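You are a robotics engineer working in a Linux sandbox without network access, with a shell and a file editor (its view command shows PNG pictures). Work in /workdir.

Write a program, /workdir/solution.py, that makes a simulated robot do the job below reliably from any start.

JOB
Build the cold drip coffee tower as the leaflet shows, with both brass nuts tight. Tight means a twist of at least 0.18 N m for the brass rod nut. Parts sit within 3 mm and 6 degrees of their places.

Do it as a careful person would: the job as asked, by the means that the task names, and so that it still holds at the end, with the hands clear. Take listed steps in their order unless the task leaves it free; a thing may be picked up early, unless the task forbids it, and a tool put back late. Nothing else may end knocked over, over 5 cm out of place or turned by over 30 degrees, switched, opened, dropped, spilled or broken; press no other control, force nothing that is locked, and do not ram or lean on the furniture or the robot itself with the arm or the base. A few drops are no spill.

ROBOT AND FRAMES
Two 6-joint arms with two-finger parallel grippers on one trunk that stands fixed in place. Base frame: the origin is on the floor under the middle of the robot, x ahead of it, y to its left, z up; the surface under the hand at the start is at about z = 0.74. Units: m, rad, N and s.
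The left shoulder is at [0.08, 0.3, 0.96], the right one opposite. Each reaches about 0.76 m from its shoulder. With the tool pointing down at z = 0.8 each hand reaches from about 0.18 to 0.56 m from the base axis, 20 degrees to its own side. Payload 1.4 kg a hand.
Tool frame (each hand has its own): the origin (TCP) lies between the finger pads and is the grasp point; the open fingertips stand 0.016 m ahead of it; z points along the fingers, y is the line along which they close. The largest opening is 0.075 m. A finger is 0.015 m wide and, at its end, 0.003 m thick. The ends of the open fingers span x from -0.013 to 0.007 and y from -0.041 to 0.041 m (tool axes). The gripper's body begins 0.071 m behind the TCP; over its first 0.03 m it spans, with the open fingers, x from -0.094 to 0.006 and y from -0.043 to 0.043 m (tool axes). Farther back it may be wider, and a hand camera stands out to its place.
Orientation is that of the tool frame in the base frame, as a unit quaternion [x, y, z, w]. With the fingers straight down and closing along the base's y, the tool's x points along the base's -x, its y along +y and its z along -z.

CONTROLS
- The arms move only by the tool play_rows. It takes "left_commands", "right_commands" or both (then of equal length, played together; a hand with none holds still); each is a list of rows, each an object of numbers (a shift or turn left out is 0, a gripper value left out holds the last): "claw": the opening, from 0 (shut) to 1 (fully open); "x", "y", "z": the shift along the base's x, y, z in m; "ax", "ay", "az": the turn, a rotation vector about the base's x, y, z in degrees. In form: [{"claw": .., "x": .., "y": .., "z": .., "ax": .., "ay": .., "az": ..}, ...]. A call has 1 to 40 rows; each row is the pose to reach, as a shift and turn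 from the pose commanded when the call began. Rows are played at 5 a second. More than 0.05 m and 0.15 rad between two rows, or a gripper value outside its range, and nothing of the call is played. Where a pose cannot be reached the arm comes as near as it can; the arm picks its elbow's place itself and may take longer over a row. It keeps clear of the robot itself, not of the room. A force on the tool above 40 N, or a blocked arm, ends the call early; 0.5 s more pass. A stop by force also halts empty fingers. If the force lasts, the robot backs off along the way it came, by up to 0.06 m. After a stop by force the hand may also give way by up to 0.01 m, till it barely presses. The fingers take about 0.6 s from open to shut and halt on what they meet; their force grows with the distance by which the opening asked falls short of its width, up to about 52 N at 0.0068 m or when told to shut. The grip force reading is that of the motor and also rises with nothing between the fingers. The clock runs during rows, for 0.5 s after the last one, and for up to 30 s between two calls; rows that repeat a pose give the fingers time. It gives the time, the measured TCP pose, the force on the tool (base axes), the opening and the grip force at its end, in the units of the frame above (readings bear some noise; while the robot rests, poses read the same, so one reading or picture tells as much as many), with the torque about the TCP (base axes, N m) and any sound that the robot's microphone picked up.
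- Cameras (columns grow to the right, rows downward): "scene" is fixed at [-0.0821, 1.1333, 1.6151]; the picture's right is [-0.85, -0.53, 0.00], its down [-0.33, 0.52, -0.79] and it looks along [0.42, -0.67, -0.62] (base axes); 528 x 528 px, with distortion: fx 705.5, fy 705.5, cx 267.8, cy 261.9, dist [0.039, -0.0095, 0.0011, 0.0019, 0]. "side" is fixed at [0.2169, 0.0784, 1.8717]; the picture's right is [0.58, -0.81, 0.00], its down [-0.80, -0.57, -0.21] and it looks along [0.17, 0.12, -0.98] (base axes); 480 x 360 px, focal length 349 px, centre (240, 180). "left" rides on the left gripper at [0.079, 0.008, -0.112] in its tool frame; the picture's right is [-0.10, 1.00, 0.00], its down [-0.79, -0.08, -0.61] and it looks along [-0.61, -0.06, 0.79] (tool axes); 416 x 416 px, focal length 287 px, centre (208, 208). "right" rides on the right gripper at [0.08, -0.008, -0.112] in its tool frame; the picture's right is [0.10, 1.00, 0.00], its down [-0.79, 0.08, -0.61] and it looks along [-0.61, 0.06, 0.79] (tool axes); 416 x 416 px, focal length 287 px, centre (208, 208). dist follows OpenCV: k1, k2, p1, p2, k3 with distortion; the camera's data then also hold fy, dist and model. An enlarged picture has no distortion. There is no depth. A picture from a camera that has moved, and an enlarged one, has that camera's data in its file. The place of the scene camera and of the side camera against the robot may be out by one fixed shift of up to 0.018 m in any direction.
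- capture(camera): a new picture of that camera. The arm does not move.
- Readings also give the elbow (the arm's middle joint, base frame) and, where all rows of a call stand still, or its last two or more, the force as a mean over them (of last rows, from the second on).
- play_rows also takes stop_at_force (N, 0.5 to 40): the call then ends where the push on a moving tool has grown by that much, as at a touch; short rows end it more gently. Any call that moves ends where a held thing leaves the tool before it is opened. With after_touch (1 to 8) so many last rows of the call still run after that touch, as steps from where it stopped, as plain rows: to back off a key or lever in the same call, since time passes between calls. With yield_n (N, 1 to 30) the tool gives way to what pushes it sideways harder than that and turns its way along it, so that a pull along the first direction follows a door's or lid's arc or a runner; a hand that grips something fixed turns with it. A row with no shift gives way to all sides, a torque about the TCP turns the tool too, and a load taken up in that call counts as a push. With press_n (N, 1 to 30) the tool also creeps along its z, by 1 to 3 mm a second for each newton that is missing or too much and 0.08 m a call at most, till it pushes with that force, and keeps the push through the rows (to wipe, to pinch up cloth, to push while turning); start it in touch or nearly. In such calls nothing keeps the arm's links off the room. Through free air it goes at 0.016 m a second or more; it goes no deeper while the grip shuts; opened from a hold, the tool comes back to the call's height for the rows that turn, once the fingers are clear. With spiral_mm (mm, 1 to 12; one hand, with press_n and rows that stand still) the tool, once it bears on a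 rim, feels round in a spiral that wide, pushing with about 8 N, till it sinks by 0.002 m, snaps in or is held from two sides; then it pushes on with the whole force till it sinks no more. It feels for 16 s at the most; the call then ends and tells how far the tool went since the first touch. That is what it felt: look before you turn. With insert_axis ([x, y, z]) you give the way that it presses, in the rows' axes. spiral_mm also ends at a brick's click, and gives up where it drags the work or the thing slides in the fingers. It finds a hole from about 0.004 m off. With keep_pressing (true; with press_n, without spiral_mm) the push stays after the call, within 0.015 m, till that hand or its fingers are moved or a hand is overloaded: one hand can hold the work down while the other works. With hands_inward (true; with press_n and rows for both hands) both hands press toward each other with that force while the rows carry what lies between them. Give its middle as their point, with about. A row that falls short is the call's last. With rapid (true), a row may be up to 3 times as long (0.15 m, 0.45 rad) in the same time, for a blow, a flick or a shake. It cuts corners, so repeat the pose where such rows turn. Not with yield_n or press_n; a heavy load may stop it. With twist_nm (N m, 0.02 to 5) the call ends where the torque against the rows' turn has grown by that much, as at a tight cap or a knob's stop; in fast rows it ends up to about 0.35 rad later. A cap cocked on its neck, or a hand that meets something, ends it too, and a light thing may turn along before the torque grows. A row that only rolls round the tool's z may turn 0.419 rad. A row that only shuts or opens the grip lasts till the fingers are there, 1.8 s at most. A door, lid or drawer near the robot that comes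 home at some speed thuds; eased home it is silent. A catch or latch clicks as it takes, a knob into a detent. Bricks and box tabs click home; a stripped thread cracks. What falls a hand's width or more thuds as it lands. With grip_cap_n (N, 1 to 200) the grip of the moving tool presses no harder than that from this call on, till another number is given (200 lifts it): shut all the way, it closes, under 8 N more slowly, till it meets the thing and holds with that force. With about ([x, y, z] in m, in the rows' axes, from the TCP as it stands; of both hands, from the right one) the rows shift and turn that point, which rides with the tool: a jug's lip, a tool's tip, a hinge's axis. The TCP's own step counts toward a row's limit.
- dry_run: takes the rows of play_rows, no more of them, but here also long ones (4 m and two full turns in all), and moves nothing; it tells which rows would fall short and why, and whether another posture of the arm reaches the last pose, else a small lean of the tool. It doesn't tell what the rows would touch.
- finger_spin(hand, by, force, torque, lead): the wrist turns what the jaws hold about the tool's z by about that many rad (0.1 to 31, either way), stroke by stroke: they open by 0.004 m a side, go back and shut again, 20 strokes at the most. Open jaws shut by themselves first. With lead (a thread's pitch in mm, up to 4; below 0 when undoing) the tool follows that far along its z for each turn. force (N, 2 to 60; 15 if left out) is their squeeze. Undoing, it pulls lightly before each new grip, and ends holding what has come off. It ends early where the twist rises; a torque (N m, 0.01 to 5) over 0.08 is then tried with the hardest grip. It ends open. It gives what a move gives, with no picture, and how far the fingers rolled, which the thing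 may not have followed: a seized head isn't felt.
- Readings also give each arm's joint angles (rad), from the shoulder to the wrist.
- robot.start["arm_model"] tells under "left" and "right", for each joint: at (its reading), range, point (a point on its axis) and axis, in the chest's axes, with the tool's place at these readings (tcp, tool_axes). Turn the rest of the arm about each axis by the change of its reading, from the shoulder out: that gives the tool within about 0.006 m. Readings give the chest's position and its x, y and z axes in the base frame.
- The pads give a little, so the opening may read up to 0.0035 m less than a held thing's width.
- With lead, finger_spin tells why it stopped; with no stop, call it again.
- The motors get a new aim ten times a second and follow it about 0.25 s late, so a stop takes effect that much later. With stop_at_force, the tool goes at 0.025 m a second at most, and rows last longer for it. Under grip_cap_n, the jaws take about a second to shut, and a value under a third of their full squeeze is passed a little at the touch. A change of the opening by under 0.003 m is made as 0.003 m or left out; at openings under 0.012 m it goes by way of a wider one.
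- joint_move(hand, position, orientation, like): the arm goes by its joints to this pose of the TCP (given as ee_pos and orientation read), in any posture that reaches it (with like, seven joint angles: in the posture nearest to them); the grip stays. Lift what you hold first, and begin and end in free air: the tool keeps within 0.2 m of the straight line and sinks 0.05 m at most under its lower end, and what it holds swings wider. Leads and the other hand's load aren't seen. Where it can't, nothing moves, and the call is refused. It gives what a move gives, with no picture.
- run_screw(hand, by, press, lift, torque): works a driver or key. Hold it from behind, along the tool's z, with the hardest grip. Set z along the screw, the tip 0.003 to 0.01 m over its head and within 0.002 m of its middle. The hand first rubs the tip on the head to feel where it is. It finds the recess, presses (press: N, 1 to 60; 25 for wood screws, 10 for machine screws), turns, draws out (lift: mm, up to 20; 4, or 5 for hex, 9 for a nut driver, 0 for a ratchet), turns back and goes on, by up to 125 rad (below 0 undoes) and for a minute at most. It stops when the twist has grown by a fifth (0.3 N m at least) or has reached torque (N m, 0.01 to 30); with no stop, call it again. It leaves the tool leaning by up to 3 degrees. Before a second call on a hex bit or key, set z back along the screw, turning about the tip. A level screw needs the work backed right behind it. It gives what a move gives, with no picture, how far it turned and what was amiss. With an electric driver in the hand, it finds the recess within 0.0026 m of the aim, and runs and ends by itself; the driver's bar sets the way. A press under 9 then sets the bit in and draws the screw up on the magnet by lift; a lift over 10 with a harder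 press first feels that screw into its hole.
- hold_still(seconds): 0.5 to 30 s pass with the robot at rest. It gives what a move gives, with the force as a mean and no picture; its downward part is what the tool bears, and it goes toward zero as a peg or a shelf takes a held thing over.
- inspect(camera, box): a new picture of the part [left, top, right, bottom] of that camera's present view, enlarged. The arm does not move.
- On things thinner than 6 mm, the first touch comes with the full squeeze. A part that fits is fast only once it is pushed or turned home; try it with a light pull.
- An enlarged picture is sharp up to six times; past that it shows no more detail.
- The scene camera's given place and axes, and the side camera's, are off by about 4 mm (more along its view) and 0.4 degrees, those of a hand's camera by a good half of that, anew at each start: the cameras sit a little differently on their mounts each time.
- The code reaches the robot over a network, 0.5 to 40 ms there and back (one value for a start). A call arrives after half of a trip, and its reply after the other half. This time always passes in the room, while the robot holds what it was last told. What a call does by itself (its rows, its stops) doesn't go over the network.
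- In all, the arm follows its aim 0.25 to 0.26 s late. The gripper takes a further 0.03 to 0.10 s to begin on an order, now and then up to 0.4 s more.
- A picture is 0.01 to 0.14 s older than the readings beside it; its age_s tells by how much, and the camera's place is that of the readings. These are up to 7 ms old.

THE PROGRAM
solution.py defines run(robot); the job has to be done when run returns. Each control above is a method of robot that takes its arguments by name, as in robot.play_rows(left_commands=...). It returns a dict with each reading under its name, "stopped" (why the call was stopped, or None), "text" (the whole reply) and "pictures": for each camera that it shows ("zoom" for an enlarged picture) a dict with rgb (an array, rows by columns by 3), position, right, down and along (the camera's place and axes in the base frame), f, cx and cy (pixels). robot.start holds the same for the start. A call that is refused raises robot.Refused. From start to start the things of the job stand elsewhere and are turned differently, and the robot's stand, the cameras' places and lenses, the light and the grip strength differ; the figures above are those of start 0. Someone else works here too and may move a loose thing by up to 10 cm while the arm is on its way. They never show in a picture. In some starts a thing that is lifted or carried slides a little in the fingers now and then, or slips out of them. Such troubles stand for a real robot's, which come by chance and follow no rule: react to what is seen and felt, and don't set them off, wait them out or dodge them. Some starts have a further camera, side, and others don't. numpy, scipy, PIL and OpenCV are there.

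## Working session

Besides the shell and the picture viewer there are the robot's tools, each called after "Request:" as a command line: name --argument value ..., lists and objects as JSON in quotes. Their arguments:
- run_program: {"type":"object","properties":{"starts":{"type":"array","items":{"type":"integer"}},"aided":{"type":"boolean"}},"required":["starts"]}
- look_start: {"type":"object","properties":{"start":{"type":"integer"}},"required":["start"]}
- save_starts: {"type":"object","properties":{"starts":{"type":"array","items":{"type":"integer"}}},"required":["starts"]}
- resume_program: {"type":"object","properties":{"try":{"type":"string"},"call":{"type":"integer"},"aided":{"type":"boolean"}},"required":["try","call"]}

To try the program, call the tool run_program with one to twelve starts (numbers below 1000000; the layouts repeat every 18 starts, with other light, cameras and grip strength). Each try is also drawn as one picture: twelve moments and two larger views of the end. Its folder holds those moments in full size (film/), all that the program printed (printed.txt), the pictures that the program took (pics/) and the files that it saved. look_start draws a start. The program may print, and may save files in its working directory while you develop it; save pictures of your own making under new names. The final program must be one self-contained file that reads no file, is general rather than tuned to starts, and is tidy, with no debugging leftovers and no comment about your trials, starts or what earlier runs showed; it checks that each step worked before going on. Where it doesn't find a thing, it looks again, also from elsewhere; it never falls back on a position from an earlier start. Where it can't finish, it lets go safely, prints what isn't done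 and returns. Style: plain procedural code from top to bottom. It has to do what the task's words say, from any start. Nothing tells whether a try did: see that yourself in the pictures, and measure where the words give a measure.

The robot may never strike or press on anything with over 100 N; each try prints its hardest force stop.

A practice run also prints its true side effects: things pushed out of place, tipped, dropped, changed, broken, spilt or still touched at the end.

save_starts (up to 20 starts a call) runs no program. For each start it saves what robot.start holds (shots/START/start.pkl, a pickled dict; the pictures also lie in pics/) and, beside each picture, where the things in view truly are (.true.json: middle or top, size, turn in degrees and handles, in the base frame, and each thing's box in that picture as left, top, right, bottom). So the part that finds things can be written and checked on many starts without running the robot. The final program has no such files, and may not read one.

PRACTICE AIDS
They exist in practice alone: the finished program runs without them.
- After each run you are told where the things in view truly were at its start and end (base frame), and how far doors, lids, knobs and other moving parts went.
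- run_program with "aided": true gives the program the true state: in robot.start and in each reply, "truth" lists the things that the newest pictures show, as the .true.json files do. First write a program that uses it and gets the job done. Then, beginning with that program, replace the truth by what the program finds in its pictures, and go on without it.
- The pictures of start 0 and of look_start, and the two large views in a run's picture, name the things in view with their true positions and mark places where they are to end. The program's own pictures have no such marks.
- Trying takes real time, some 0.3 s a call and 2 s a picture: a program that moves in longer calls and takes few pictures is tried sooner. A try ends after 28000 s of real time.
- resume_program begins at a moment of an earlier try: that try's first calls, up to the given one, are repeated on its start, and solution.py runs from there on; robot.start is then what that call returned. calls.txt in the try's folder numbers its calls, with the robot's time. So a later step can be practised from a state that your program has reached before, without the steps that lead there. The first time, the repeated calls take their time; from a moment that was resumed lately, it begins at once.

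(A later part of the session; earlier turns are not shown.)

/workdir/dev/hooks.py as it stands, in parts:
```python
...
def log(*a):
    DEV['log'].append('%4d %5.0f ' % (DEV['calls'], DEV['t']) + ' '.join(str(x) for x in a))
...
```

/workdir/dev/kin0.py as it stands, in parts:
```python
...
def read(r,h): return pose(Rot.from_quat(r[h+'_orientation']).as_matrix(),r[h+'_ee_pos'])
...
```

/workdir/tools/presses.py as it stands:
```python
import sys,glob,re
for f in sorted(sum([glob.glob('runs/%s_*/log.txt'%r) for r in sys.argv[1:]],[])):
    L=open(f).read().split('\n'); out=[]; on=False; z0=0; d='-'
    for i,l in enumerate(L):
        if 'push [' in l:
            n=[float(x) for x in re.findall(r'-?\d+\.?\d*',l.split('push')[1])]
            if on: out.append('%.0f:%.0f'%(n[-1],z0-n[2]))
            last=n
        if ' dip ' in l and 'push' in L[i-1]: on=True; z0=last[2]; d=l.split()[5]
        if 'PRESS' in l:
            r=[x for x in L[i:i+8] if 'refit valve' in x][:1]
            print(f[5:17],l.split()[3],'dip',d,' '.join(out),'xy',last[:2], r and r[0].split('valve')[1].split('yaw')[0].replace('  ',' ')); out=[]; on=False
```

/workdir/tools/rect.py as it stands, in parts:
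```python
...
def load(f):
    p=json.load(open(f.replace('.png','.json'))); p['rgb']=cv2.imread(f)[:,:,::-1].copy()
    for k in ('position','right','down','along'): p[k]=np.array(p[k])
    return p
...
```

Request:
run_program --starts '[145,148,152,137,138,139,140,231]'

```text
start 145: the program ran to its end; ended at 2253 s after 1339 calls; force stops 0; side effects: none; picture: runs/034_start145/film.png
truly, at the start (base frame, m): cork mat middle [0.338, -0.002, 0.744], turned -73.0 degrees; red banded beaker middle [0.508, -0.578, 0.772], turned -11.0 degrees; long wooden spindle middle [0.629, 0.201, 0.784], turned -93.0 degrees; short wooden spindle middle [0.491, 0.235, 0.771], turned 106.0 degrees; wooden yoke middle [0.543, 0.064, 0.745], turned -78.0 degrees; long wooden spindle middle [0.786, -0.529, 0.784], turned -64.0 degrees; short wooden spindle middle [0.59, -0.482, 0.771], turned -74.0 degrees; wooden yoke middle [0.391, -0.327, 0.745], turned -158.0 degrees; green banded grounds cup middle [0.413, 0.125, 0.768], turned 120.0 degrees; blue banded water flask middle [0.689, 0.15, 0.783], turned -176.0 degrees; steel stem sieve middle [0.553, -0.289, 0.761], turned -153.0 degrees; white drip spreader middle [0.615, -0.41, 0.747], turned -120.0 degrees; blue drip valve middle [0.417, -0.617, 0.792], turned 126.0 degrees; wooden flask lid middle [0.32, 0.24, 0.747], turned 85.0 degrees; brass rod nut middle [0.592, -0.091, 0.748], turned 45.0 degrees; brass rod nut middle [0.427, 0.0, 0.748], turned -1.0 degrees
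truly, at the end (base frame, m): cork mat middle [0.503, -0.141, 0.764], turned -124.0 degrees; red banded beaker middle [0.503, -0.139, 0.801], turned 20.0 degrees; long wooden spindle middle [0.502, -0.07, 0.804], turned -147.0 degrees; short wooden spindle middle [0.502, -0.07, 0.889], turned 71.0 degrees; wooden yoke middle [0.503, -0.141, 0.853], turned -89.0 degrees; long wooden spindle middle [0.504, -0.211, 0.804], turned -57.0 degrees; short wooden spindle middle [0.505, -0.21, 0.889], turned -55.0 degrees; wooden yoke middle [0.503, -0.141, 0.925], turned -89.0 degrees; green banded grounds cup middle [0.503, -0.14, 0.87], turned 71.0 degrees; blue banded water flask middle [0.503, -0.141, 0.957], turned 149.0 degrees; steel stem sieve middle [0.503, -0.14, 0.867], turned -136.0 degrees; white drip spreader middle [0.503, -0.141, 0.899], turned -72.0 degrees; blue drip valve middle [0.503, -0.141, 0.97], turned -173.0 degrees; wooden flask lid middle [0.502, -0.142, 1.001], turned 38.0 degrees; brass rod nut middle [0.505, -0.21, 0.938], turned 22.0 degrees; brass rod nut middle [0.502, -0.07, 0.938], turned -11.0 degrees
step 15 1339  2253 end real 3199 cpu 338 mem 339

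start 148: the program ran to its end; ended at 2144 s after 1244 calls; force stops 1, the hardest at 40 N; side effects: none; picture: runs/034_start148/film.png
truly, at the start (base frame, m): cork mat middle [0.515, 0.509, 0.744], turned -33.0 degrees; red banded beaker middle [0.545, -0.423, 0.772], turned -155.0 degrees; long wooden spindle middle [0.559, 0.327, 0.784], turned -139.0 degrees; short wooden spindle middle [0.553, 0.134, 0.771], turned 12.0 degrees; wooden yoke middle [0.557, 0.228, 0.745], turned -9.0 degrees; long wooden spindle middle [0.41, -0.263, 0.784], turned 108.0 degrees; short wooden spindle middle [0.618, -0.226, 0.771], turned 131.0 degrees; wooden yoke middle [0.483, -0.171, 0.745], turned -94.0 degrees; green banded grounds cup middle [0.319, 0.286, 0.768], turned 165.0 degrees; blue banded water flask middle [0.746, 0.312, 0.783], turned 34.0 degrees; steel stem sieve middle [0.356, 0.162, 0.761], turned -134.0 degrees; white drip spreader middle [0.351, -0.358, 0.747], turned 71.0 degrees; blue drip valve middle [0.555, -0.184, 0.792], turned -88.0 degrees; wooden flask lid middle [0.398, 0.47, 0.747], turned -145.0 degrees; brass rod nut middle [0.348, 0.073, 0.748], turned 174.0 degrees; brass rod nut middle [0.347, -0.007, 0.748], turned -112.0 degrees
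truly, at the end (base frame, m): cork mat middle [0.456, 0.06, 0.764], turned -65.0 degrees; red banded beaker middle [0.455, 0.059, 0.801], turned -145.0 degrees; long wooden spindle middle [0.458, 0.13, 0.804], turned -167.0 degrees; short wooden spindle middle [0.457, 0.13, 0.889], turned -15.0 degrees; wooden yoke middle [0.455, 0.06, 0.853], turned -92.0 degrees; long wooden spindle middle [0.453, -0.01, 0.804], turned 126.0 degrees; short wooden spindle middle [0.453, -0.01, 0.889], turned 160.0 degrees; wooden yoke middle [0.455, 0.06, 0.925], turned -92.0 degrees; green banded grounds cup middle [0.456, 0.059, 0.87], turned 122.0 degrees; blue banded water flask middle [0.455, 0.058, 0.957], turned 2.0 degrees; steel stem sieve middle [0.456, 0.059, 0.867], turned -143.0 degrees; white drip spreader middle [0.456, 0.058, 0.899], turned 122.0 degrees; blue drip valve middle [0.455, 0.058, 0.97], turned -60.0 degrees; wooden flask lid middle [0.454, 0.059, 1.001], turned 159.0 degrees; brass rod nut middle [0.457, 0.13, 0.938], turned -167.0 degrees; brass rod nut middle [0.453, -0.01, 0.938], turned -117.0 degrees
step 15 1244  2144 end real 3009 cpu 350 mem 337

start 152: the program ran to its end; ended at 2149 s after 1260 calls; force stops 0; side effects: none; picture: runs/034_start152/film.png
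truly, at the start (base frame, m): cork mat middle [0.588, 0.457, 0.744], turned -147.0 degrees; red banded beaker middle [0.461, -0.422, 0.772], turned 109.0 degrees; long wooden spindle middle [0.353, 0.452, 0.784], turned 69.0 degrees; short wooden spindle middle [0.584, 0.344, 0.771], turned -7.0 degrees; wooden yoke middle [0.451, 0.311, 0.745], turned -92.0 degrees; long wooden spindle middle [0.593, -0.133, 0.784], turned -130.0 degrees; short wooden spindle middle [0.286, -0.23, 0.771], turned 58.0 degrees; wooden yoke middle [0.469, -0.179, 0.745], turned -84.0 degrees; green banded grounds cup middle [0.58, 0.554, 0.768], turned -152.0 degrees; blue banded water flask middle [0.56, 0.237, 0.783], turned 28.0 degrees; steel stem sieve middle [0.589, -0.067, 0.761], turned 83.0 degrees; white drip spreader middle [0.287, -0.343, 0.747], turned 68.0 degrees; blue drip valve middle [0.667, -0.38, 0.792], turned 163.0 degrees; wooden flask lid middle [0.283, 0.299, 0.747], turned -130.0 degrees; brass rod nut middle [0.297, 0.079, 0.748], turned 166.0 degrees; brass rod nut middle [0.296, 0.187, 0.748], turned 111.0 degrees
truly, at the end (base frame, m): cork mat middle [0.455, 0.06, 0.764], turned -167.0 degrees; red banded beaker middle [0.453, 0.06, 0.801], turned 127.0 degrees; long wooden spindle middle [0.453, 0.13, 0.804], turned -13.0 degrees; short wooden spindle middle [0.453, 0.13, 0.889], turned -46.0 degrees; wooden yoke middle [0.453, 0.06, 0.853], turned -90.0 degrees; long wooden spindle middle [0.454, -0.01, 0.804], turned -121.0 degrees; short wooden spindle middle [0.454, -0.01, 0.889], turned 85.0 degrees; wooden yoke middle [0.453, 0.06, 0.925], turned -90.0 degrees; green banded grounds cup middle [0.453, 0.061, 0.87], turned -174.0 degrees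; blue banded water flask middle [0.453, 0.06, 0.957], turned 4.0 degrees; steel stem sieve middle [0.452, 0.061, 0.867], turned 92.0 degrees; white drip spreader middle [0.452, 0.061, 0.899], turned 123.0 degrees; blue drip valve middle [0.453, 0.06, 0.971], turned -148.0 degrees; wooden flask lid middle [0.452, 0.06, 1.001], turned -159.0 degrees; brass rod nut middle [0.454, -0.01, 0.938], turned 152.0 degrees; brass rod nut middle [0.454, 0.13, 0.938], turned 148.0 degrees
step 15 1260  2149 end real 3091 cpu 326 mem 334

start 137: the program ran to its end; ended at 3084 s after 2006 calls; force stops 0; side effects: none; picture: runs/034_start137/film.png
truly, at the start (base frame, m): cork mat middle [0.323, -0.055, 0.744], turned -15.0 degrees; red banded beaker middle [0.268, -0.459, 0.772], turned 13.0 degrees; long wooden spindle middle [0.579, 0.208, 0.784], turned 99.0 degrees; short wooden spindle middle [0.586, 0.01, 0.771], turned -17.0 degrees; wooden yoke middle [0.469, 0.251, 0.745], turned 82.0 degrees; long wooden spindle middle [0.363, -0.311, 0.784], turned 19.0 degrees; short wooden spindle middle [0.675, -0.41, 0.771], turned 13.0 degrees; wooden yoke middle [0.622, -0.288, 0.745], turned -54.0 degrees; green banded grounds cup middle [0.275, -0.205, 0.768], turned -45.0 degrees; blue banded water flask middle [0.481, 0.075, 0.783], turned -113.0 degrees; steel stem sieve middle [0.438, -0.29, 0.761], turned -28.0 degrees; white drip spreader middle [0.405, -0.492, 0.747], turned 155.0 degrees; blue drip valve middle [0.519, -0.492, 0.792], turned 43.0 degrees; wooden flask lid middle [0.367, 0.39, 0.747], turned -123.0 degrees; brass rod nut middle [0.279, 0.132, 0.748], turned 47.0 degrees; brass rod nut middle [0.395, 0.111, 0.748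], turned -68.0 degrees
truly, at the end (base frame, m): cork mat middle [0.454, -0.09, 0.764], turned -51.0 degrees; red banded beaker middle [0.454, -0.089, 0.801], turned 72.0 degrees; long wooden spindle middle [0.453, -0.019, 0.804], turned 76.0 degrees; short wooden spindle middle [0.453, -0.019, 0.889], turned 6.0 degrees; wooden yoke middle [0.453, -0.089, 0.925], turned 90.0 degrees; long wooden spindle middle [0.454, -0.159, 0.804], turned 43.0 degrees; short wooden spindle middle [0.454, -0.159, 0.889], turned 43.0 degrees; wooden yoke middle [0.453, -0.089, 0.853], turned 90.0 degrees; green banded grounds cup middle [0.452, -0.089, 0.87], turned 14.0 degrees; blue banded water flask middle [0.452, -0.089, 0.957], turned -134.0 degrees; steel stem sieve middle [0.451, -0.089, 0.867], turned 1.0 degrees; white drip spreader middle [0.451, -0.09, 0.899], turned -152.0 degrees; blue drip valve middle [0.452, -0.089, 0.973], turned 81.0 degrees; wooden flask lid middle [0.453, -0.089, 1.001], turned -160.0 degrees; brass rod nut middle [0.453, -0.019, 0.938], turned 33.0 degrees; brass rod nut middle [0.454, -0.159, 0.938], turned -99.0 degrees
step 15 2006  3084 end real 5420 cpu 392 mem 344

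start 138: the program ran to its end; ended at 2136 s after 1241 calls; force stops 0; side effects: none; picture: runs/034_start138/film.png
truly, at the start (base frame, m): cork mat middle [0.58, -0.062, 0.744], turned -151.0 degrees; red banded beaker middle [0.541, -0.534, 0.772], turned 66.0 degrees; long wooden spindle middle [0.332, 0.265, 0.784], turned -89.0 degrees; short wooden spindle middle [0.358, 0.168, 0.771], turned -119.0 degrees; wooden yoke middle [0.516, 0.179, 0.745], turned 103.0 degrees; long wooden spindle middle [0.575, -0.163, 0.784], turned 37.0 degrees; short wooden spindle middle [0.298, -0.285, 0.771], turned -162.0 degrees; wooden yoke middle [0.423, -0.245, 0.745], turned -103.0 degrees; green banded grounds cup middle [0.442, 0.33, 0.768], turned -71.0 degrees; blue banded water flask middle [0.7, 0.225, 0.783], turned 103.0 degrees; steel stem sieve middle [0.256, -0.175, 0.761], turned -64.0 degrees; white drip spreader middle [0.548, -0.259, 0.747], turned 69.0 degrees; blue drip valve middle [0.578, -0.362, 0.792], turned 73.0 degrees; wooden flask lid middle [0.566, 0.368, 0.747], turned 20.0 degrees; brass rod nut middle [0.308, -0.06, 0.748], turned 9.0 degrees; brass rod nut middle [0.303, 0.113, 0.748], turned 117.0 degrees
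truly, at the end (base frame, m): cork mat middle [0.455, -0.04, 0.764], turned 168.0 degrees; red banded beaker middle [0.455, -0.039, 0.801], turned 90.0 degrees; long wooden spindle middle [0.455, 0.03, 0.804], turned -113.0 degrees; short wooden spindle middle [0.455, 0.03, 0.889], turned -129.0 degrees; wooden yoke middle [0.455, -0.039, 0.853], turned 90.0 degrees; long wooden spindle middle [0.455, -0.11, 0.804], turned 43.0 degrees; short wooden spindle middle [0.455, -0.11, 0.889], turned -146.0 degrees; wooden yoke middle [0.455, -0.04, 0.925], turned -90.0 degrees; green banded grounds cup middle [0.455, -0.038, 0.87], turned -135.0 degrees; blue banded water flask middle [0.454, -0.039, 0.957], turned 68.0 degrees; steel stem sieve middle [0.454, -0.037, 0.867], turned -26.0 degrees; white drip spreader middle [0.454, -0.037, 0.899], turned 95.0 degrees; blue drip valve middle [0.453, -0.039, 0.97], turned 110.0 degrees; wooden flask lid middle [0.454, -0.039, 1.001], turned -27.0 degrees; brass rod nut middle [0.455, -0.11, 0.938], turned 2.0 degrees; brass rod nut middle [0.455, 0.03, 0.938], turned -30.0 degrees
step 15 1241  2136 end real 3151 cpu 327 mem 339

start 139: the program ran to its end; ended at 2387 s after 1401 calls; force stops 0; side effects: none; picture: runs/034_start139/film.png
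truly, at the start (base frame, m): cork mat middle [0.337, 0.055, 0.744], turned 102.0 degrees; red banded beaker middle [0.396, -0.216, 0.772], turned 11.0 degrees; long wooden spindle middle [0.607, 0.333, 0.784], turned -41.0 degrees; short wooden spindle middle [0.585, 0.27, 0.771], turned 85.0 degrees; wooden yoke middle [0.376, 0.338, 0.745], turned 111.0 degrees; long wooden spindle middle [0.733, -0.379, 0.784], turned -98.0 degrees; short wooden spindle middle [0.632, -0.189, 0.771], turned -105.0 degrees; wooden yoke middle [0.493, -0.35, 0.745], turned -91.0 degrees; green banded grounds cup middle [0.418, 0.155, 0.768], turned -20.0 degrees; blue banded water flask middle [0.516, 0.349, 0.783], turned 132.0 degrees; steel stem sieve middle [0.612, -0.042, 0.761], turned 11.0 degrees; white drip spreader middle [0.387, -0.482, 0.747], turned 136.0 degrees; blue drip valve middle [0.347, -0.371, 0.792], turned 46.0 degrees; wooden flask lid middle [0.612, 0.495, 0.747], turned -73.0 degrees; brass rod nut middle [0.315, 0.175, 0.748], turned -150.0 degrees; brass rod nut middle [0.413, -0.078, 0.748], turned -99.0 degrees
truly, at the end (base frame, m): cork mat middle [0.506, 0.01, 0.764], turned 53.0 degrees; red banded beaker middle [0.505, 0.011, 0.801], turned -1.0 degrees; long wooden spindle middle [0.506, 0.081, 0.804], turned -64.0 degrees; short wooden spindle middle [0.506, 0.08, 0.889], turned 67.0 degrees; wooden yoke middle [0.505, 0.01, 0.925], turned 90.0 degrees; long wooden spindle middle [0.505, -0.06, 0.804], turned -63.0 degrees; short wooden spindle middle [0.506, -0.06, 0.889], turned -82.0 degrees; wooden yoke middle [0.505, 0.01, 0.853], turned -90.0 degrees; green banded grounds cup middle [0.504, 0.01, 0.87], turned -74.0 degrees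; blue banded water flask middle [0.504, 0.01, 0.957], turned 90.0 degrees; steel stem sieve middle [0.504, 0.01, 0.867], turned -5.0 degrees; white drip spreader middle [0.505, 0.01, 0.899], turned -153.0 degrees; blue drip valve middle [0.505, 0.008, 0.97], turned 80.0 degrees; wooden flask lid middle [0.505, 0.01, 1.001], turned -122.0 degrees; brass rod nut middle [0.506, 0.08, 0.938], turned -163.0 degrees; brass rod nut middle [0.506, -0.06, 0.938], turned -94.0 degrees
step 15 1401  2387 end real 3417 cpu 404 mem 399

start 140: the program ran to its end; ended at 2147 s after 1249 calls; force stops 0; side effects: none; picture: runs/034_start140/film.png
truly, at the start (base frame, m): cork mat middle [0.362, 0.116, 0.744], turned 126.0 degrees; red banded beaker middle [0.589, -0.051, 0.772], turned -153.0 degrees; long wooden spindle middle [0.369, 0.337, 0.784], turned -155.0 degrees; short wooden spindle middle [0.464, 0.357, 0.771], turned 17.0 degrees; wooden yoke middle [0.5, 0.203, 0.745], turned -83.0 degrees; long wooden spindle middle [0.346, -0.295, 0.784], turned 2.0 degrees; short wooden spindle middle [0.433, -0.324, 0.771], turned -67.0 degrees; wooden yoke middle [0.487, -0.472, 0.745], turned -103.0 degrees; green banded grounds cup middle [0.344, 0.24, 0.768], turned -160.0 degrees; blue banded water flask middle [0.614, 0.25, 0.783], turned -153.0 degrees; steel stem sieve middle [0.461, -0.222, 0.761], turned -111.0 degrees; white drip spreader middle [0.292, -0.217, 0.747], turned -77.0 degrees; blue drip valve middle [0.514, -0.292, 0.792], turned 5.0 degrees; wooden flask lid middle [0.58, 0.043, 0.747], turned -32.0 degrees; brass rod nut middle [0.386, -0.239, 0.748], turned -132.0 degrees; brass rod nut middle [0.543, -0.234, 0.748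], turned -35.0 degrees
truly, at the end (base frame, m): cork mat middle [0.455, -0.04, 0.764], turned 76.0 degrees; red banded beaker middle [0.454, -0.039, 0.801], turned 164.0 degrees; long wooden spindle middle [0.455, 0.029, 0.804], turned -168.0 degrees; short wooden spindle middle [0.455, 0.03, 0.889], turned -18.0 degrees; wooden yoke middle [0.455, -0.04, 0.925], turned -90.0 degrees; long wooden spindle middle [0.454, -0.109, 0.804], turned 25.0 degrees; short wooden spindle middle [0.454, -0.11, 0.889], turned -45.0 degrees; wooden yoke middle [0.454, -0.04, 0.853], turned -90.0 degrees; green banded grounds cup middle [0.453, -0.04, 0.87], turned 139.0 degrees; blue banded water flask middle [0.454, -0.04, 0.957], turned 176.0 degrees; steel stem sieve middle [0.452, -0.041, 0.867], turned -88.0 degrees; white drip spreader middle [0.452, -0.04, 0.899], turned -54.0 degrees; blue drip valve middle [0.454, -0.04, 0.97], turned 40.0 degrees; wooden flask lid middle [0.455, -0.04, 1.001], turned -39.0 degrees; brass rod nut middle [0.454, -0.11, 0.938], turned 163.0 degrees; brass rod nut middle [0.455, 0.03, 0.938], turned 32.0 degrees
step 15 1249  2146 end real 3084 cpu 332 mem 353

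start 231: the program ran to its end; ended at 2815 s after 1805 calls; force stops 0; side effects: none; picture: runs/034_start231/film.png
truly, at the start (base frame, m): cork mat middle [0.77, 0.404, 0.744], turned -161.0 degrees; red banded beaker middle [0.677, -0.45, 0.772], turned -125.0 degrees; long wooden spindle middle [0.709, 0.175, 0.784], turned 0.0 degrees; short wooden spindle middle [0.535, 0.412, 0.771], turned 174.0 degrees; wooden yoke middle [0.593, 0.262, 0.745], turned 94.0 degrees; long wooden spindle middle [0.535, -0.334, 0.784], turned 172.0 degrees; short wooden spindle middle [0.46, -0.352, 0.771], turned 43.0 degrees; wooden yoke middle [0.643, -0.205, 0.745], turned 75.0 degrees; green banded grounds cup middle [0.485, -0.043, 0.768], turned -122.0 degrees; blue banded water flask middle [0.476, 0.093, 0.783], turned -175.0 degrees; steel stem sieve middle [0.472, -0.163, 0.761], turned -13.0 degrees; white drip spreader middle [0.473, -0.249, 0.747], turned 142.0 degrees; blue drip valve middle [0.567, -0.453, 0.792], turned 54.0 degrees; wooden flask lid middle [0.455, 0.281, 0.747], turned -123.0 degrees; brass rod nut middle [0.715, 0.119, 0.748], turned 5.0 degrees; brass rod nut middle [0.469, 0.167, 0.748], turned 84.0 degrees
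truly, at the end (base frame, m): cork mat middle [0.595, 0.009, 0.764], turned 160.0 degrees; red banded beaker middle [0.595, 0.008, 0.801], turned -121.0 degrees; long wooden spindle middle [0.604, 0.078, 0.804], turned -16.0 degrees; short wooden spindle middle [0.605, 0.078, 0.889], turned 121.0 degrees; wooden yoke middle [0.594, 0.009, 0.853], turned 81.0 degrees; long wooden spindle middle [0.583, -0.06, 0.804], turned -175.0 degrees; short wooden spindle middle [0.584, -0.06, 0.889], turned 68.0 degrees; wooden yoke middle [0.594, 0.009, 0.925], turned 81.0 degrees; green banded grounds cup middle [0.593, 0.009, 0.87], turned -98.0 degrees; blue banded water flask middle [0.593, 0.009, 0.957], turned 171.0 degrees; steel stem sieve middle [0.594, 0.008, 0.867], turned 5.0 degrees; white drip spreader middle [0.594, 0.008, 0.899], turned 154.0 degrees; blue drip valve middle [0.593, 0.009, 0.97], turned 95.0 degrees; wooden flask lid middle [0.594, 0.009, 1.001], turned -148.0 degrees; brass rod nut middle [0.584, -0.06, 0.938], turned -22.0 degrees; brass rod nut middle [0.605, 0.078, 0.938], turned 78.0 degrees
step 15 1805  2815 end real 4096 cpu 429 mem 404
```

```bash
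cd /workdir && python3 tools/presses.py 034 | cut -c1-210; for s in 137 231 148; do echo == $s; grep -n "STEP\|STOPPED\|TEXT\|NUDGE\|MOVED" runs/034_start$s/log.txt | cut -d: -f2- | cut -c1-110 | awk '{printf "%s | ", $0} END {print ""}' | sed 's/==== //g; s/  */ /g' | cut -c1-1500; done
```

```text
034_start137 False dip 0.7 2:4 4:4 7:4 6:5 2:3 xy [1.5, 0.7]  2 [ -0.7  0.8 196.8] lean [-0.8 1.9] 
034_start137 False dip 1.2 2:3 4:4 5:4 7:4 9:5 0:3 xy [0.8, 0.9]  2 [ 0.3  0.9 204.1] lean [-1.8 2.9] 
034_start137 False dip -0.6 3:2 5:2 6:3 8:3 9:4 1:2 xy [3.0, 0.1]  2 [ -1.9  7.3 273.7] lean [ 1. -1.4] 
034_start137 False dip 0.8 3:4 5:4 5:4 7:5 1:3 xy [2.6, 0.4]  2 [ -0.1  0.5 200.2] lean [-1.3 3. ] 
034_start137 False dip -2.5 2:0 5:0 6:1 10:1 2:-0 xy [1.6, 0.7]  2 [ -0.1  0.6 200.1] lean [-1.6 3.2] 
034_start137 False dip 11.5  xy [-0.1, 0.4]  2 [ 1.4 -0.2 204.1] lean [-1.5 3.2] 
034_start137 False dip 11.7  xy [-0.1, 0.2]  2 [ 0.9  0.1 203.6] lean [-1.3 2.7] 
034_start137 False dip 11.0  xy [0.1, -0.1]  2 [ 1.5 -0.4 204.3] lean [-1.3 2.3] 
034_start137 False dip 11.2  xy [-0.0, 0.1]  2 [ 0.8 -0.6 203.4] lean [-1.2 2.3] 
034_start137 False dip 1.2 4:3 4:3 4:4 8:5 10:6 9:6 1:4 xy [1.2, 0.8]  2 [ 0.6  0.3 197.2] lean [-0.8 1.5] 
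034_start137 False dip -3.0 2:0 6:1 6:1 10:1 11:2 13:2 2:0 xy [0.6, 0.3]  2 [ 0.6 -0.1 198.9] lean [-1.  1.8] 
034_start137 False dip -0.5 3:3 3:3 6:3 7:4 9:4 10:5 14:5 -0:2 xy [1.6, 0.2]  2 [ 0.5  0.5 196.3] lean [-0.7 1.4] 
034_start137 False dip -0.9 4:2 3:3 5:3 7:3 8:4 11:4 13:5 15:5 -1:2 xy [1.4, 0.0]  2 [ 0.7  0.7 201. ] lean [-1.2 1.9] 
034_start137 False dip -1.2 2:2 5:3 5:3 7:4 9:4 12:4 11:5 13:6 -1:2 xy [2.0, 1.2]  2 [ 0.5 -0.1 197.4] lean [-0.8 1.5] 
034_start137 False dip 0.5 4:4 2:4 6:4 7:5 9:6 11:6 13:6 14:7 15:9 -0:4 xy [1.8, 0.5]  2 [ -0.1  1.2 195.8] lean [-0.8 1.3] 
034_start137 False dip -1.0 3:2 4:3 5:3 9:4 10:4 10:5 14:5 14:6 17:7 1:2 xy [1.6, 0.7]  2 [ -3.3  6.8 273.4] lean [ 0.8 -1.1] 
034_start137 False dip -1.6 2:2 5:2 5:3 8:3 -0:2 xy [2.2, 0.7]  2 [ -0.5 -1.1 197.5] lean [-0.9 2.5] 
034_start137 False dip 1.4 2:5 4:5 5:6 7:6 8:6 0:5 xy [0.8, 0.2]  2 [ -0.6 -1.1 199.6] lean [-0.9 2.7] 
034_start137 False dip 1.1 2:4 3:5 5:5 5:6 8:6 9:6 -0:4 xy [0.8, 0.7]  2 [ 1.7 -0.3 202.1] lean [-1.6 2.9] 
034_start137 False dip -2.3 4:2 4:2 5:3 8:3 9:4 11:4 0:2 xy [1.0, 1.2]  2 [ 0.8 -0.5 199.5] lean [-1.3 2.6] 
034_start137 False dip 0.1 2:4 3:4 3:5 5:5 6:6 10:6 1:4 xy [0.7, 2.0]  2 [ 0.7  0.3 200.9] lean [-1.3 2.7] 
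034_start137 False dip 8.8  xy [0.1, -0.1]  2 [ 0.8 -0.9 201.2] lean [-1.4 2.8] 
034_start137 False dip 0.4 1:4 2:5 5:5 6:6 8:6 10:7 12:7 13:8 2:4 xy [2.1, 0.4]  2 [ -0.6  0.2 198.4] lean [-1.  2.4] 
034_start137 False dip -1.2 2:3 5:4 5:4 7:4 9:5 12:5 14:6 15:6 2:3 xy [2.2, 0.4]  2 [ -0.6  1.1 195.9] lean [-1.2 2.1] 
034_start137 False dip 0.1 2:1 3:5 4:5 8:6 6:6 9:7 12:7 13:8 15:8 1:5 xy [1.5, 1.2]  2 [ -0.9  0.2 196.5] lean [-1.1 2.5] 
034_start137 False dip -1.7 3:3 5:3 6:3 10:4 10:4 12:4 13:5 16:6 17:9 -0:2 xy [1.6, 1.3]  2 [ -1.2  0.7 195.7] lean [-1.1 2.5] 
034_start137 True dip 0.2 2:4 2:5 5:5 7:6 8:6 9:7 11:7 14:8 13:10 16:12 17:16 16:18 17:19 20:19 2:10 xy [4.8, 2.6]  2 [ -0.4  0. 181.4] lean [0. 0.1] 
034_start137 True dip 0.2  xy [-0.7, 1.4]  2 [ -1.3  0.7 181.1] lean [ 0.4 -0.2] 
034_start137 True dip 0.2  xy [-0.7, 0.8]  2 [ -0.7  1. 180.9] lean [0.2 0.1] 
034_start138 True dip 0.6 1:6 1:12 2:14 4:14 6:14 8:14 -1:14 xy [2.7, 1.3]  2 [ 0.1  1.2 178.2] lean [0. 0.] 
034_start139 False dip 1.4 3:5 4:5 6:6 8:7 8:8 -1:6 xy [3.2, -2.3]  2 [ 0.8  2.1 203.5] lean [1.5 0.9] 
034_start139 True dip 0.3 2:3 3:4 5:5 6:6 8:8 9:13 8:15 10:17 14:18 14:18 15:20 16:24 17:25 18:26 -2:13 xy [7.3, -4.3]  2 [ -0.2 -0.2 178.7] lean [-1.7 -0.2] 
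034_start140 True dip 1.2 0:5 1:11 1:15 4:15 4:15 7:16 1:14 xy [2.7, 1.8]  2 [ -0.3  0.2 178. ] lean [-0.2 -0.1] 
034_start145 False dip 0.3 2:3 1:3 4:4 5:4 -2:3 xy [2.0, -0.5]  2 [ 0.6 -0.1 199.7] lean [-1.3 2.2] 
034_start145 False dip 1.2 2:3 1:4 4:4 5:4 8:5 1:4 xy [1.4, 1.7]  2 [ -0.1  0.2 199.3] lean [-1.  2.2] 
034_start145 True dip 0.5 2:3 0:4 6:4 6:4 7:5 7:11 9:15 9:15 12:16 13:16 0:13 xy [4.2, 2.1]  2 [ 0.  -0.4 178.2] lean [-0.1 -0.1] 
034_start148 True dip -0.4 2:8 1:13 2:14 5:14 7:15 7:15 0:13 xy [1.8, 3.0]  2 [ -1.2  0.9 178.1] lean [-0.2 0. ] 
034_start152 False dip 1.1 2:4 4:4 5:5 7:5 -2:4 xy [2.0, 0.8]  2 [ -0.7  0.6 199. ] lean [-1.3 0.7] 
034_start152 False dip -2.1 3:0 3:1 6:1 10:2 -3:1 xy [2.2, 1.1]  2 [ -0.9  0.9 201. ] lean [-1.1 0.6] 
034_start152 True dip -0.3 2:1 4:10 5:10 6:11 7:12 8:12 9:13 -1:11 xy [5.8, 2.9]  2 [ -1.9  0.5 179.7] lean [ 0.9 -0.6] 
034_start231 False dip 0.9 2:5 4:5 6:6 9:6 -3:5 xy [2.3, 1.1]  2 [ -0.2  0.9 198.9] lean [-0.9 1. ] 
034_start231 False dip -0.6 3:1 5:1 9:2 9:3 -3:1 xy [0.7, 2.1]  2 [ -0.6  0.8 201.4] lean [-0.9 1.1] 
034_start231 False dip -1.9 4:-0 5:0 7:1 9:2 10:3 -2:1 xy [3.8, 4.5]  2 [ 0.1  0. 184.6] lean [ 1.6 -1.3] 
034_start231 True dip -1.9  xy [12.7, -6.7]  2 [ 1.9  1. 179.5] lean [-1.3 -4.1] 
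034_start231 True dip -1.9  xy [6.8, -5.9]  2 [ 2.2  0.7 177.9] lean [ 0.1 -0.1] 
== 137
 81 173 STEP 0 ('mat', 'base', 0, 20, 24, 24) real 398 | 117 251 STEP 1 ('beaker', 'base', 0, 29, 29, 29) real 454 | 156 312 STEP 2 ('long', 'base', 1, 20, 200, 200) real 503 | 204 389 STEP 3 ('long', 'base', -1, 20, 200, 200) real 572 | 254 469 STEP 4 ('yoke', 'base', 0, 108, 200, 200) real 636 | 298 540 STEP 5 ('cup', 'yoke', 0, 102, 118, 118) real 705 | 343 612 STEP 6 ('sieve', 'cup', 0, 105.5, 121, 158) real 768 | 386 684 STEP 7 ('spreader', 'cup', 0, 152, 158, 158) real 842 | 425 747 STEP 8 ('short', 'base', 1, 118, 200, 200) real 902 | 480 823 STEP 9 ('short', 'base', -1, 118, 200, 200) real 991 | 526 893 STEP 10 ('yoke', 'base', 0, 180, 200, 200) real 1068 | 565 951 STEP 11 ('nut', 'base', 1, 197.5, 200, 200) real 1141 | 793 1400 STEP 12 ('nut', 'base', -1, 197.5, 200, 200) real 2034 | 1001 1798 STEP 13 ('flask', 'yoke', 0, 174, 190, 190) real 2709 | 1045 1866 STEP 14 ('valve', 'flask', 0, 178, 193, 260) real 2788 | 1936 2972 STEP 15 ('lid', 'flask', 0, 254, 260, 281) real 5324 | 
== 231
 81 168 STEP 0 ('mat', 'base', 0, 20, 24, 24) real 376 | 154 298 STEP 1 ('beaker', 'base', 0, 29, 29, 29) real 480 | 220 390 STEP 2 ('long', 'base', 1, 20, 200, 200) real 567 | 270 468 STEP 3 ('long', 'base', -1, 20, 200, 200) real 635 | 320 542 STEP 4 ('yoke', 'base', 0, 108, 200, 200) real 697 | 366 608 STEP 5 ('cup', 'yoke', 0, 102, 118, 118) real 761 | 421 684 STEP 6 ('sieve', 'cup', 0, 105.5, 121, 158) real 834 | 460 741 STEP 7 ('spreader', 'cup', 0, 152, 158, 158) real 888 | 494 795 STEP 8 ('short', 'base', 1, 118, 200, 200) real 934 | 551 873 STEP 9 ('short', 'base', -1, 118, 200, 200) real 1027 | 590 932 STEP 10 ('yoke', 'base', 0, 180, 200, 200) real 1087 | 605 959 STOPPED stopped in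 row 8 (right hand): the held thing left the tool; the commanded pose is now the | 720 1095 STEP 11 ('nut', 'base', 1, 197.5, 200, 200) real 1278 | 1044 1651 STEP 12 ('nut', 'base', -1, 197.5, 200, 200) real 2405 | 1405 2282 STEP 13 ('flask', 'yoke', 0, 174, 190, 190) real 3281 | 1458 2351 STEP 14 ('valve', 'flask', 0, 178, 193, 260) real 3355 | 1613 2556 STOPPED stopped in row 3 (left hand): the arm was blocked; the commanded pose is now the measured o | 1663 2627 STOPPED stopped in row 3 (left hand): the arm was blocked; the commanded pose is now the measured o | 1669 2634 STEP 15 ('lid', 'flask', 0, 254, 260, 281) real 3876 | 1738 2725 NUDGE beaker right 145 [ 0.6 1.2 1.8 -1.2 0.4 1.7] 0.0065 | 
== 148
 81 172 STEP 0 ('mat', 'base', 0, 20, 24, 24) real 405 | 114 249 STEP 1 ('beaker', 'base', 0, 29, 29, 29) real 457 | 151 313 STEP 2 ('long', 'base', 1, 20, 200, 200) real 508 | 211 403 STEP 3 ('long', 'base', -1, 20, 200, 200) real 591 | 257 475 STEP 4 ('yoke', 'base', 0, 108, 200, 200) real 654 | 300 543 STEP 5 ('cup', 'yoke', 0, 102, 118, 118) real 724 | 350 616 STEP 6 ('sieve', 'cup', 0, 105.5, 121, 158) real 798 | 398 694 STEP 7 ('spreader', 'cup', 0, 152, 158, 158) real 876 | 435 751 STEP 8 ('short', 'base', 1, 118, 200, 200) real 933 | 484 826 STEP 9 ('short', 'base', -1, 118, 200, 200) real 1016 | 505 868 STOPPED stopped in row 3 (right hand): the force on the tool passed its limit at 40 N (the readings | 533 898 STEP 10 ('yoke', 'base', 0, 180, 200, 200) real 1096 | 588 973 STEP 11 ('nut', 'base', 1, 197.5, 200, 200) real 1181 | 830 1419 STEP 12 ('nut', 'base', -1, 197.5, 200, 200) real 2061 | 1045 1856 STEP 13 ('flask', 'yoke', 0, 174, 190, 190) real 2746 | 1100 1935 STEP 14 ('valve', 'flask', 0, 178, 193, 260) real 2828 | 1171 2032 STEP 15 ('lid', 'flask', 0,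 254, 260, 281) real 2918 | 
```

```bash
cd /workdir && ls runs/034_start137 | grep -v "^o0\|^o1\|^o2\|^v0\|^v1\|^v2" | head -30; cat tools/final.py | head -20; sed -n '/^def vessel/,/^def /p' src/20_shapes.py | head -16
```

```text
calls.txt
film
film.png
log.txt
moves.pkl
pics
printed.txt
solution.py
state00.pkl
state01.pkl
state02.pkl
state03.pkl
state04.pkl
state05.pkl
state06.pkl
state07.pkl
state08.pkl
state09.pkl
state10.pkl
state11.pkl
state12.pkl
state13.pkl
state14.pkl
state15.pkl
state16.pkl
import glob,pickle,sys,numpy as np
for r in sys.argv[1:]:
    fs=sorted(glob.glob('/workdir/runs/%s/v*.pkl'%r.replace('_','_start')))
    T=pickle.load(open(fs[-1],'rb'))['truth']
    y=[t for t in T if 'yoke' in t['name']]; c=np.mean([t['centre'] for t in y],0)
    print(r,c.round(4)[:2],' '.join('%s(%.1f,%.1f,%d)'%(t['name'].split()[-1][:4],*(1e3*(np.array(t['centre'])-c)[:2]),t['tilt']) for t in sorted(T,key=lambda t:t['centre'][2]) if np.linalg.norm((t['centre']-c)[:2])<.03))
def vessel(radius, height, band, colour, neck):
    return shape(radius, height, tube(radius, radius + 0.3, band, band + 4.4, colour),
                 tube(radius - 2, radius, 15, height, GLASS), tube(0, neck, 0, 15, GLASS))


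def fingertip(side):
```

```bash
cd /workdir && cat > /tmp/yw.py <<'EOF'
import glob,re,pickle,os,numpy as np
rows=[]
for f in sorted(glob.glob('runs/0[23]*_*/log.txt')):
    d=os.path.dirname(f); L=open(f).read().split('\n')
    idx=[i for i,l in enumerate(L) if 'PRESS' in l]
    if not idx: continue
    i=idx[0]; call=int(L[i].split()[0])
    T=[l for l in L[i:i+14] if 'TRUTH' in l and 'valve' in l]; F=[l for l in L[:i] if 'TRUTH' in l and 'water flask' in l]
    fs=[g for g in sorted(glob.glob(d+'/v*valve.pkl')) if int(os.path.basename(g)[1:5])>call]
    tr=pickle.load(open(fs[0],'rb'))['truth'] if fs else []
    v=[t for t in tr if 'valve' in t['name']]; fl=[t for t in tr if 'water flask' in t['name']]
    if v and fl: rel=v[0]['yaw']-fl[0]['yaw']; z=v[0]['foot_top_z']
    elif T and F: rel=float(T[0].split()[-1])-float(F[-1].split()[-1]); z=T[0].split(']')[1]
    else: continue
    out=[];j=i-1
    while 'push [' in L[j] : j-=1
    P=[[float(x) for x in re.findall(r'-?\d+\.?\d*',l.split('push')[1])] for l in L[j+1:i]]
    if not P: continue
    rows.append((rel,d[5:],z,' '.join('%.0f:%.0f'%(n[-1],P[0][2]-n[2]) for n in P)))
for per in (22.5,):
    for r in sorted(rows,key=lambda r:abs((r[0]+per/2)%per-per/2)): print('%.1f (%4.1f %4.1f)'%((r[0]+per/2)%per-per/2,(r[0]+7.5)%15-7.5,(r[0]+15)%30-15),r[1],r[2],r[3][:110])
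EOF
python3 /tmp/yw.py
```

```text
0.5 (-7.0 -7.0) 029_start103 [0.918, 1.022] 1:0 0:6 2:7 4:7 4:8 8:8 -0:6
-1.0 (-1.0 14.0) 028_start92 [0.918, 1.022] 0:0 2:3 3:3 7:4 10:4 2:2
1.0 ( 1.0  1.0) 029_start95 [0.918, 1.022] 0:0 1:4 1:7 0:8 3:8 4:8 6:9 8:9 1:7
-3.0 (-3.0 12.0) 026_start73 [0.918, 1.022] 3:0 10:3 12:3 11:4 11:4 12:5 13:6 14:6 14:6 2:2
3.0 ( 3.0 -12.0) 028_start106 [0.918, 1.022] 4:0 2:3 3:7 3:7 6:8 7:8 9:8 2:6
-4.0 (-4.0 11.0) 026_start84 [0.918, 1.022] 9:0 11:1 15:1 14:2 17:2 16:2 18:3 20:6 0:0
-4.0 (-4.0 11.0) 028_start93 [0.918, 1.022] 4:0 5:0 5:1 7:2 10:3 11:4 13:5 12:18 -2:12
4.5 (-3.0 -3.0) 026_start76 [0.918, 1.022] 2:0 9:1 10:2 11:2 7:12 13:13 11:15 12:15 -0:10
-4.5 ( 3.0  3.0) 026_start77 [0.918, 1.022] 2:0 4:8 13:9 13:10 18:10 16:11 -0:8
4.5 (-3.0 -3.0) 026_start80 [0.918, 1.022] 3:0 7:0 8:14 10:14 7:15 6:16 8:17 10:18 -1:14
5.0 ( 5.0  5.0) 029_start99 [0.918, 1.022] -2:0 0:5 2:6 1:6 3:7 5:7 1:5
5.5 (-2.0 13.0) 026_start89 [0.918, 1.023] 1:0 4:0 7:0 11:3 12:12 13:12 6:13 8:14 11:14 14:14 15:15 17:16 -1:12
5.5 (-2.0 13.0) 028_start90 [0.918, 1.022] 0:0 2:0 2:0 4:1 7:1 10:1 11:2 13:3 10:13 -0:10
5.5 (-2.0 -2.0) 030_start112 [0.918, 1.023] 2:0 3:0 4:1 8:1 8:2 10:3 10:4 11:12 12:13 -1:9
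-6.0 (-6.0  9.0) 028_start91 [0.918, 1.023] 0:0 1:0 6:0 7:1 10:1 10:2 11:3 12:14 -1:12
-6.0 (-6.0 -6.0) 028_start97 [0.919, 1.026] 3:0 6:1 6:1 6:2 8:3 10:5 9:13 -2:8
7.0 ( 7.0  7.0) 026_start87 [0.918, 1.024] 5:0 8:0 8:1 10:2 10:3 11:5 14:6 15:6 15:7 16:10 17:20 0:11
7.0 ( 7.0  7.0) 029_start104 [0.918, 1.022] 0:0 3:0 6:1 6:1 8:2 9:2 11:3 12:8 13:9 12:14 15:14 1:10
-7.5 ( 0.0 -15.0) 028_start100 [0.919, 1.024] 4:0 4:4 6:5 6:6 9:6 10:7 10:10 12:16 0:11
9.0 (-6.0 -6.0) 030_start102 [0.918, 1.022] 2:0 2:0 5:1 6:1 8:2 8:7 10:8 11:11 12:12 15:12 16:13 18:16 19:17 20:18 -1:10
9.0 (-6.0 -6.0) 030_start121 [0.918, 1.024] 4:0 6:0 7:1 8:2 9:3 10:4 11:6 11:9 12:14 14:16 14:17 -2:10
10.5 ( 3.0  3.0) 030_start109 [0.918, 1.022] 0:0 2:0 6:0 6:1 7:1 11:2 11:4 11:11 12:12 0:10
10.5 ( 3.0  3.0) 030_start119 [0.918, 1.022] 1:0 3:0 6:0 6:1 7:1 11:2 10:6 12:9 12:12 12:13 2:10
-11.0 ( 4.0 -11.0) 028_start96 [0.919, 1.025] 1:0 1:1 4:1 7:2 7:2 8:5 9:8 10:12 -1:7
11.0 (-4.0 11.0) 029_start98 [0.918, 1.022] 2:0 2:0 6:0 4:1 8:1 10:2 10:8 11:9 12:12 12:13 1:10
-11.0 ( 4.0  4.0) 030_start125 [0.918, 1.022] 2:0 4:0 6:1 7:1 9:1 10:2 11:3 14:6 12:10 13:12 16:12 18:13 18:16 18:17 -1:10
11.0 (-4.0 11.0) 033_start135 [0.917, 1.025] 2:0 5:0 8:1 8:1 11:2 10:3 11:4 13:6 14:7 15:8 16:17 16:17 17:22 18:24 -1:12
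```

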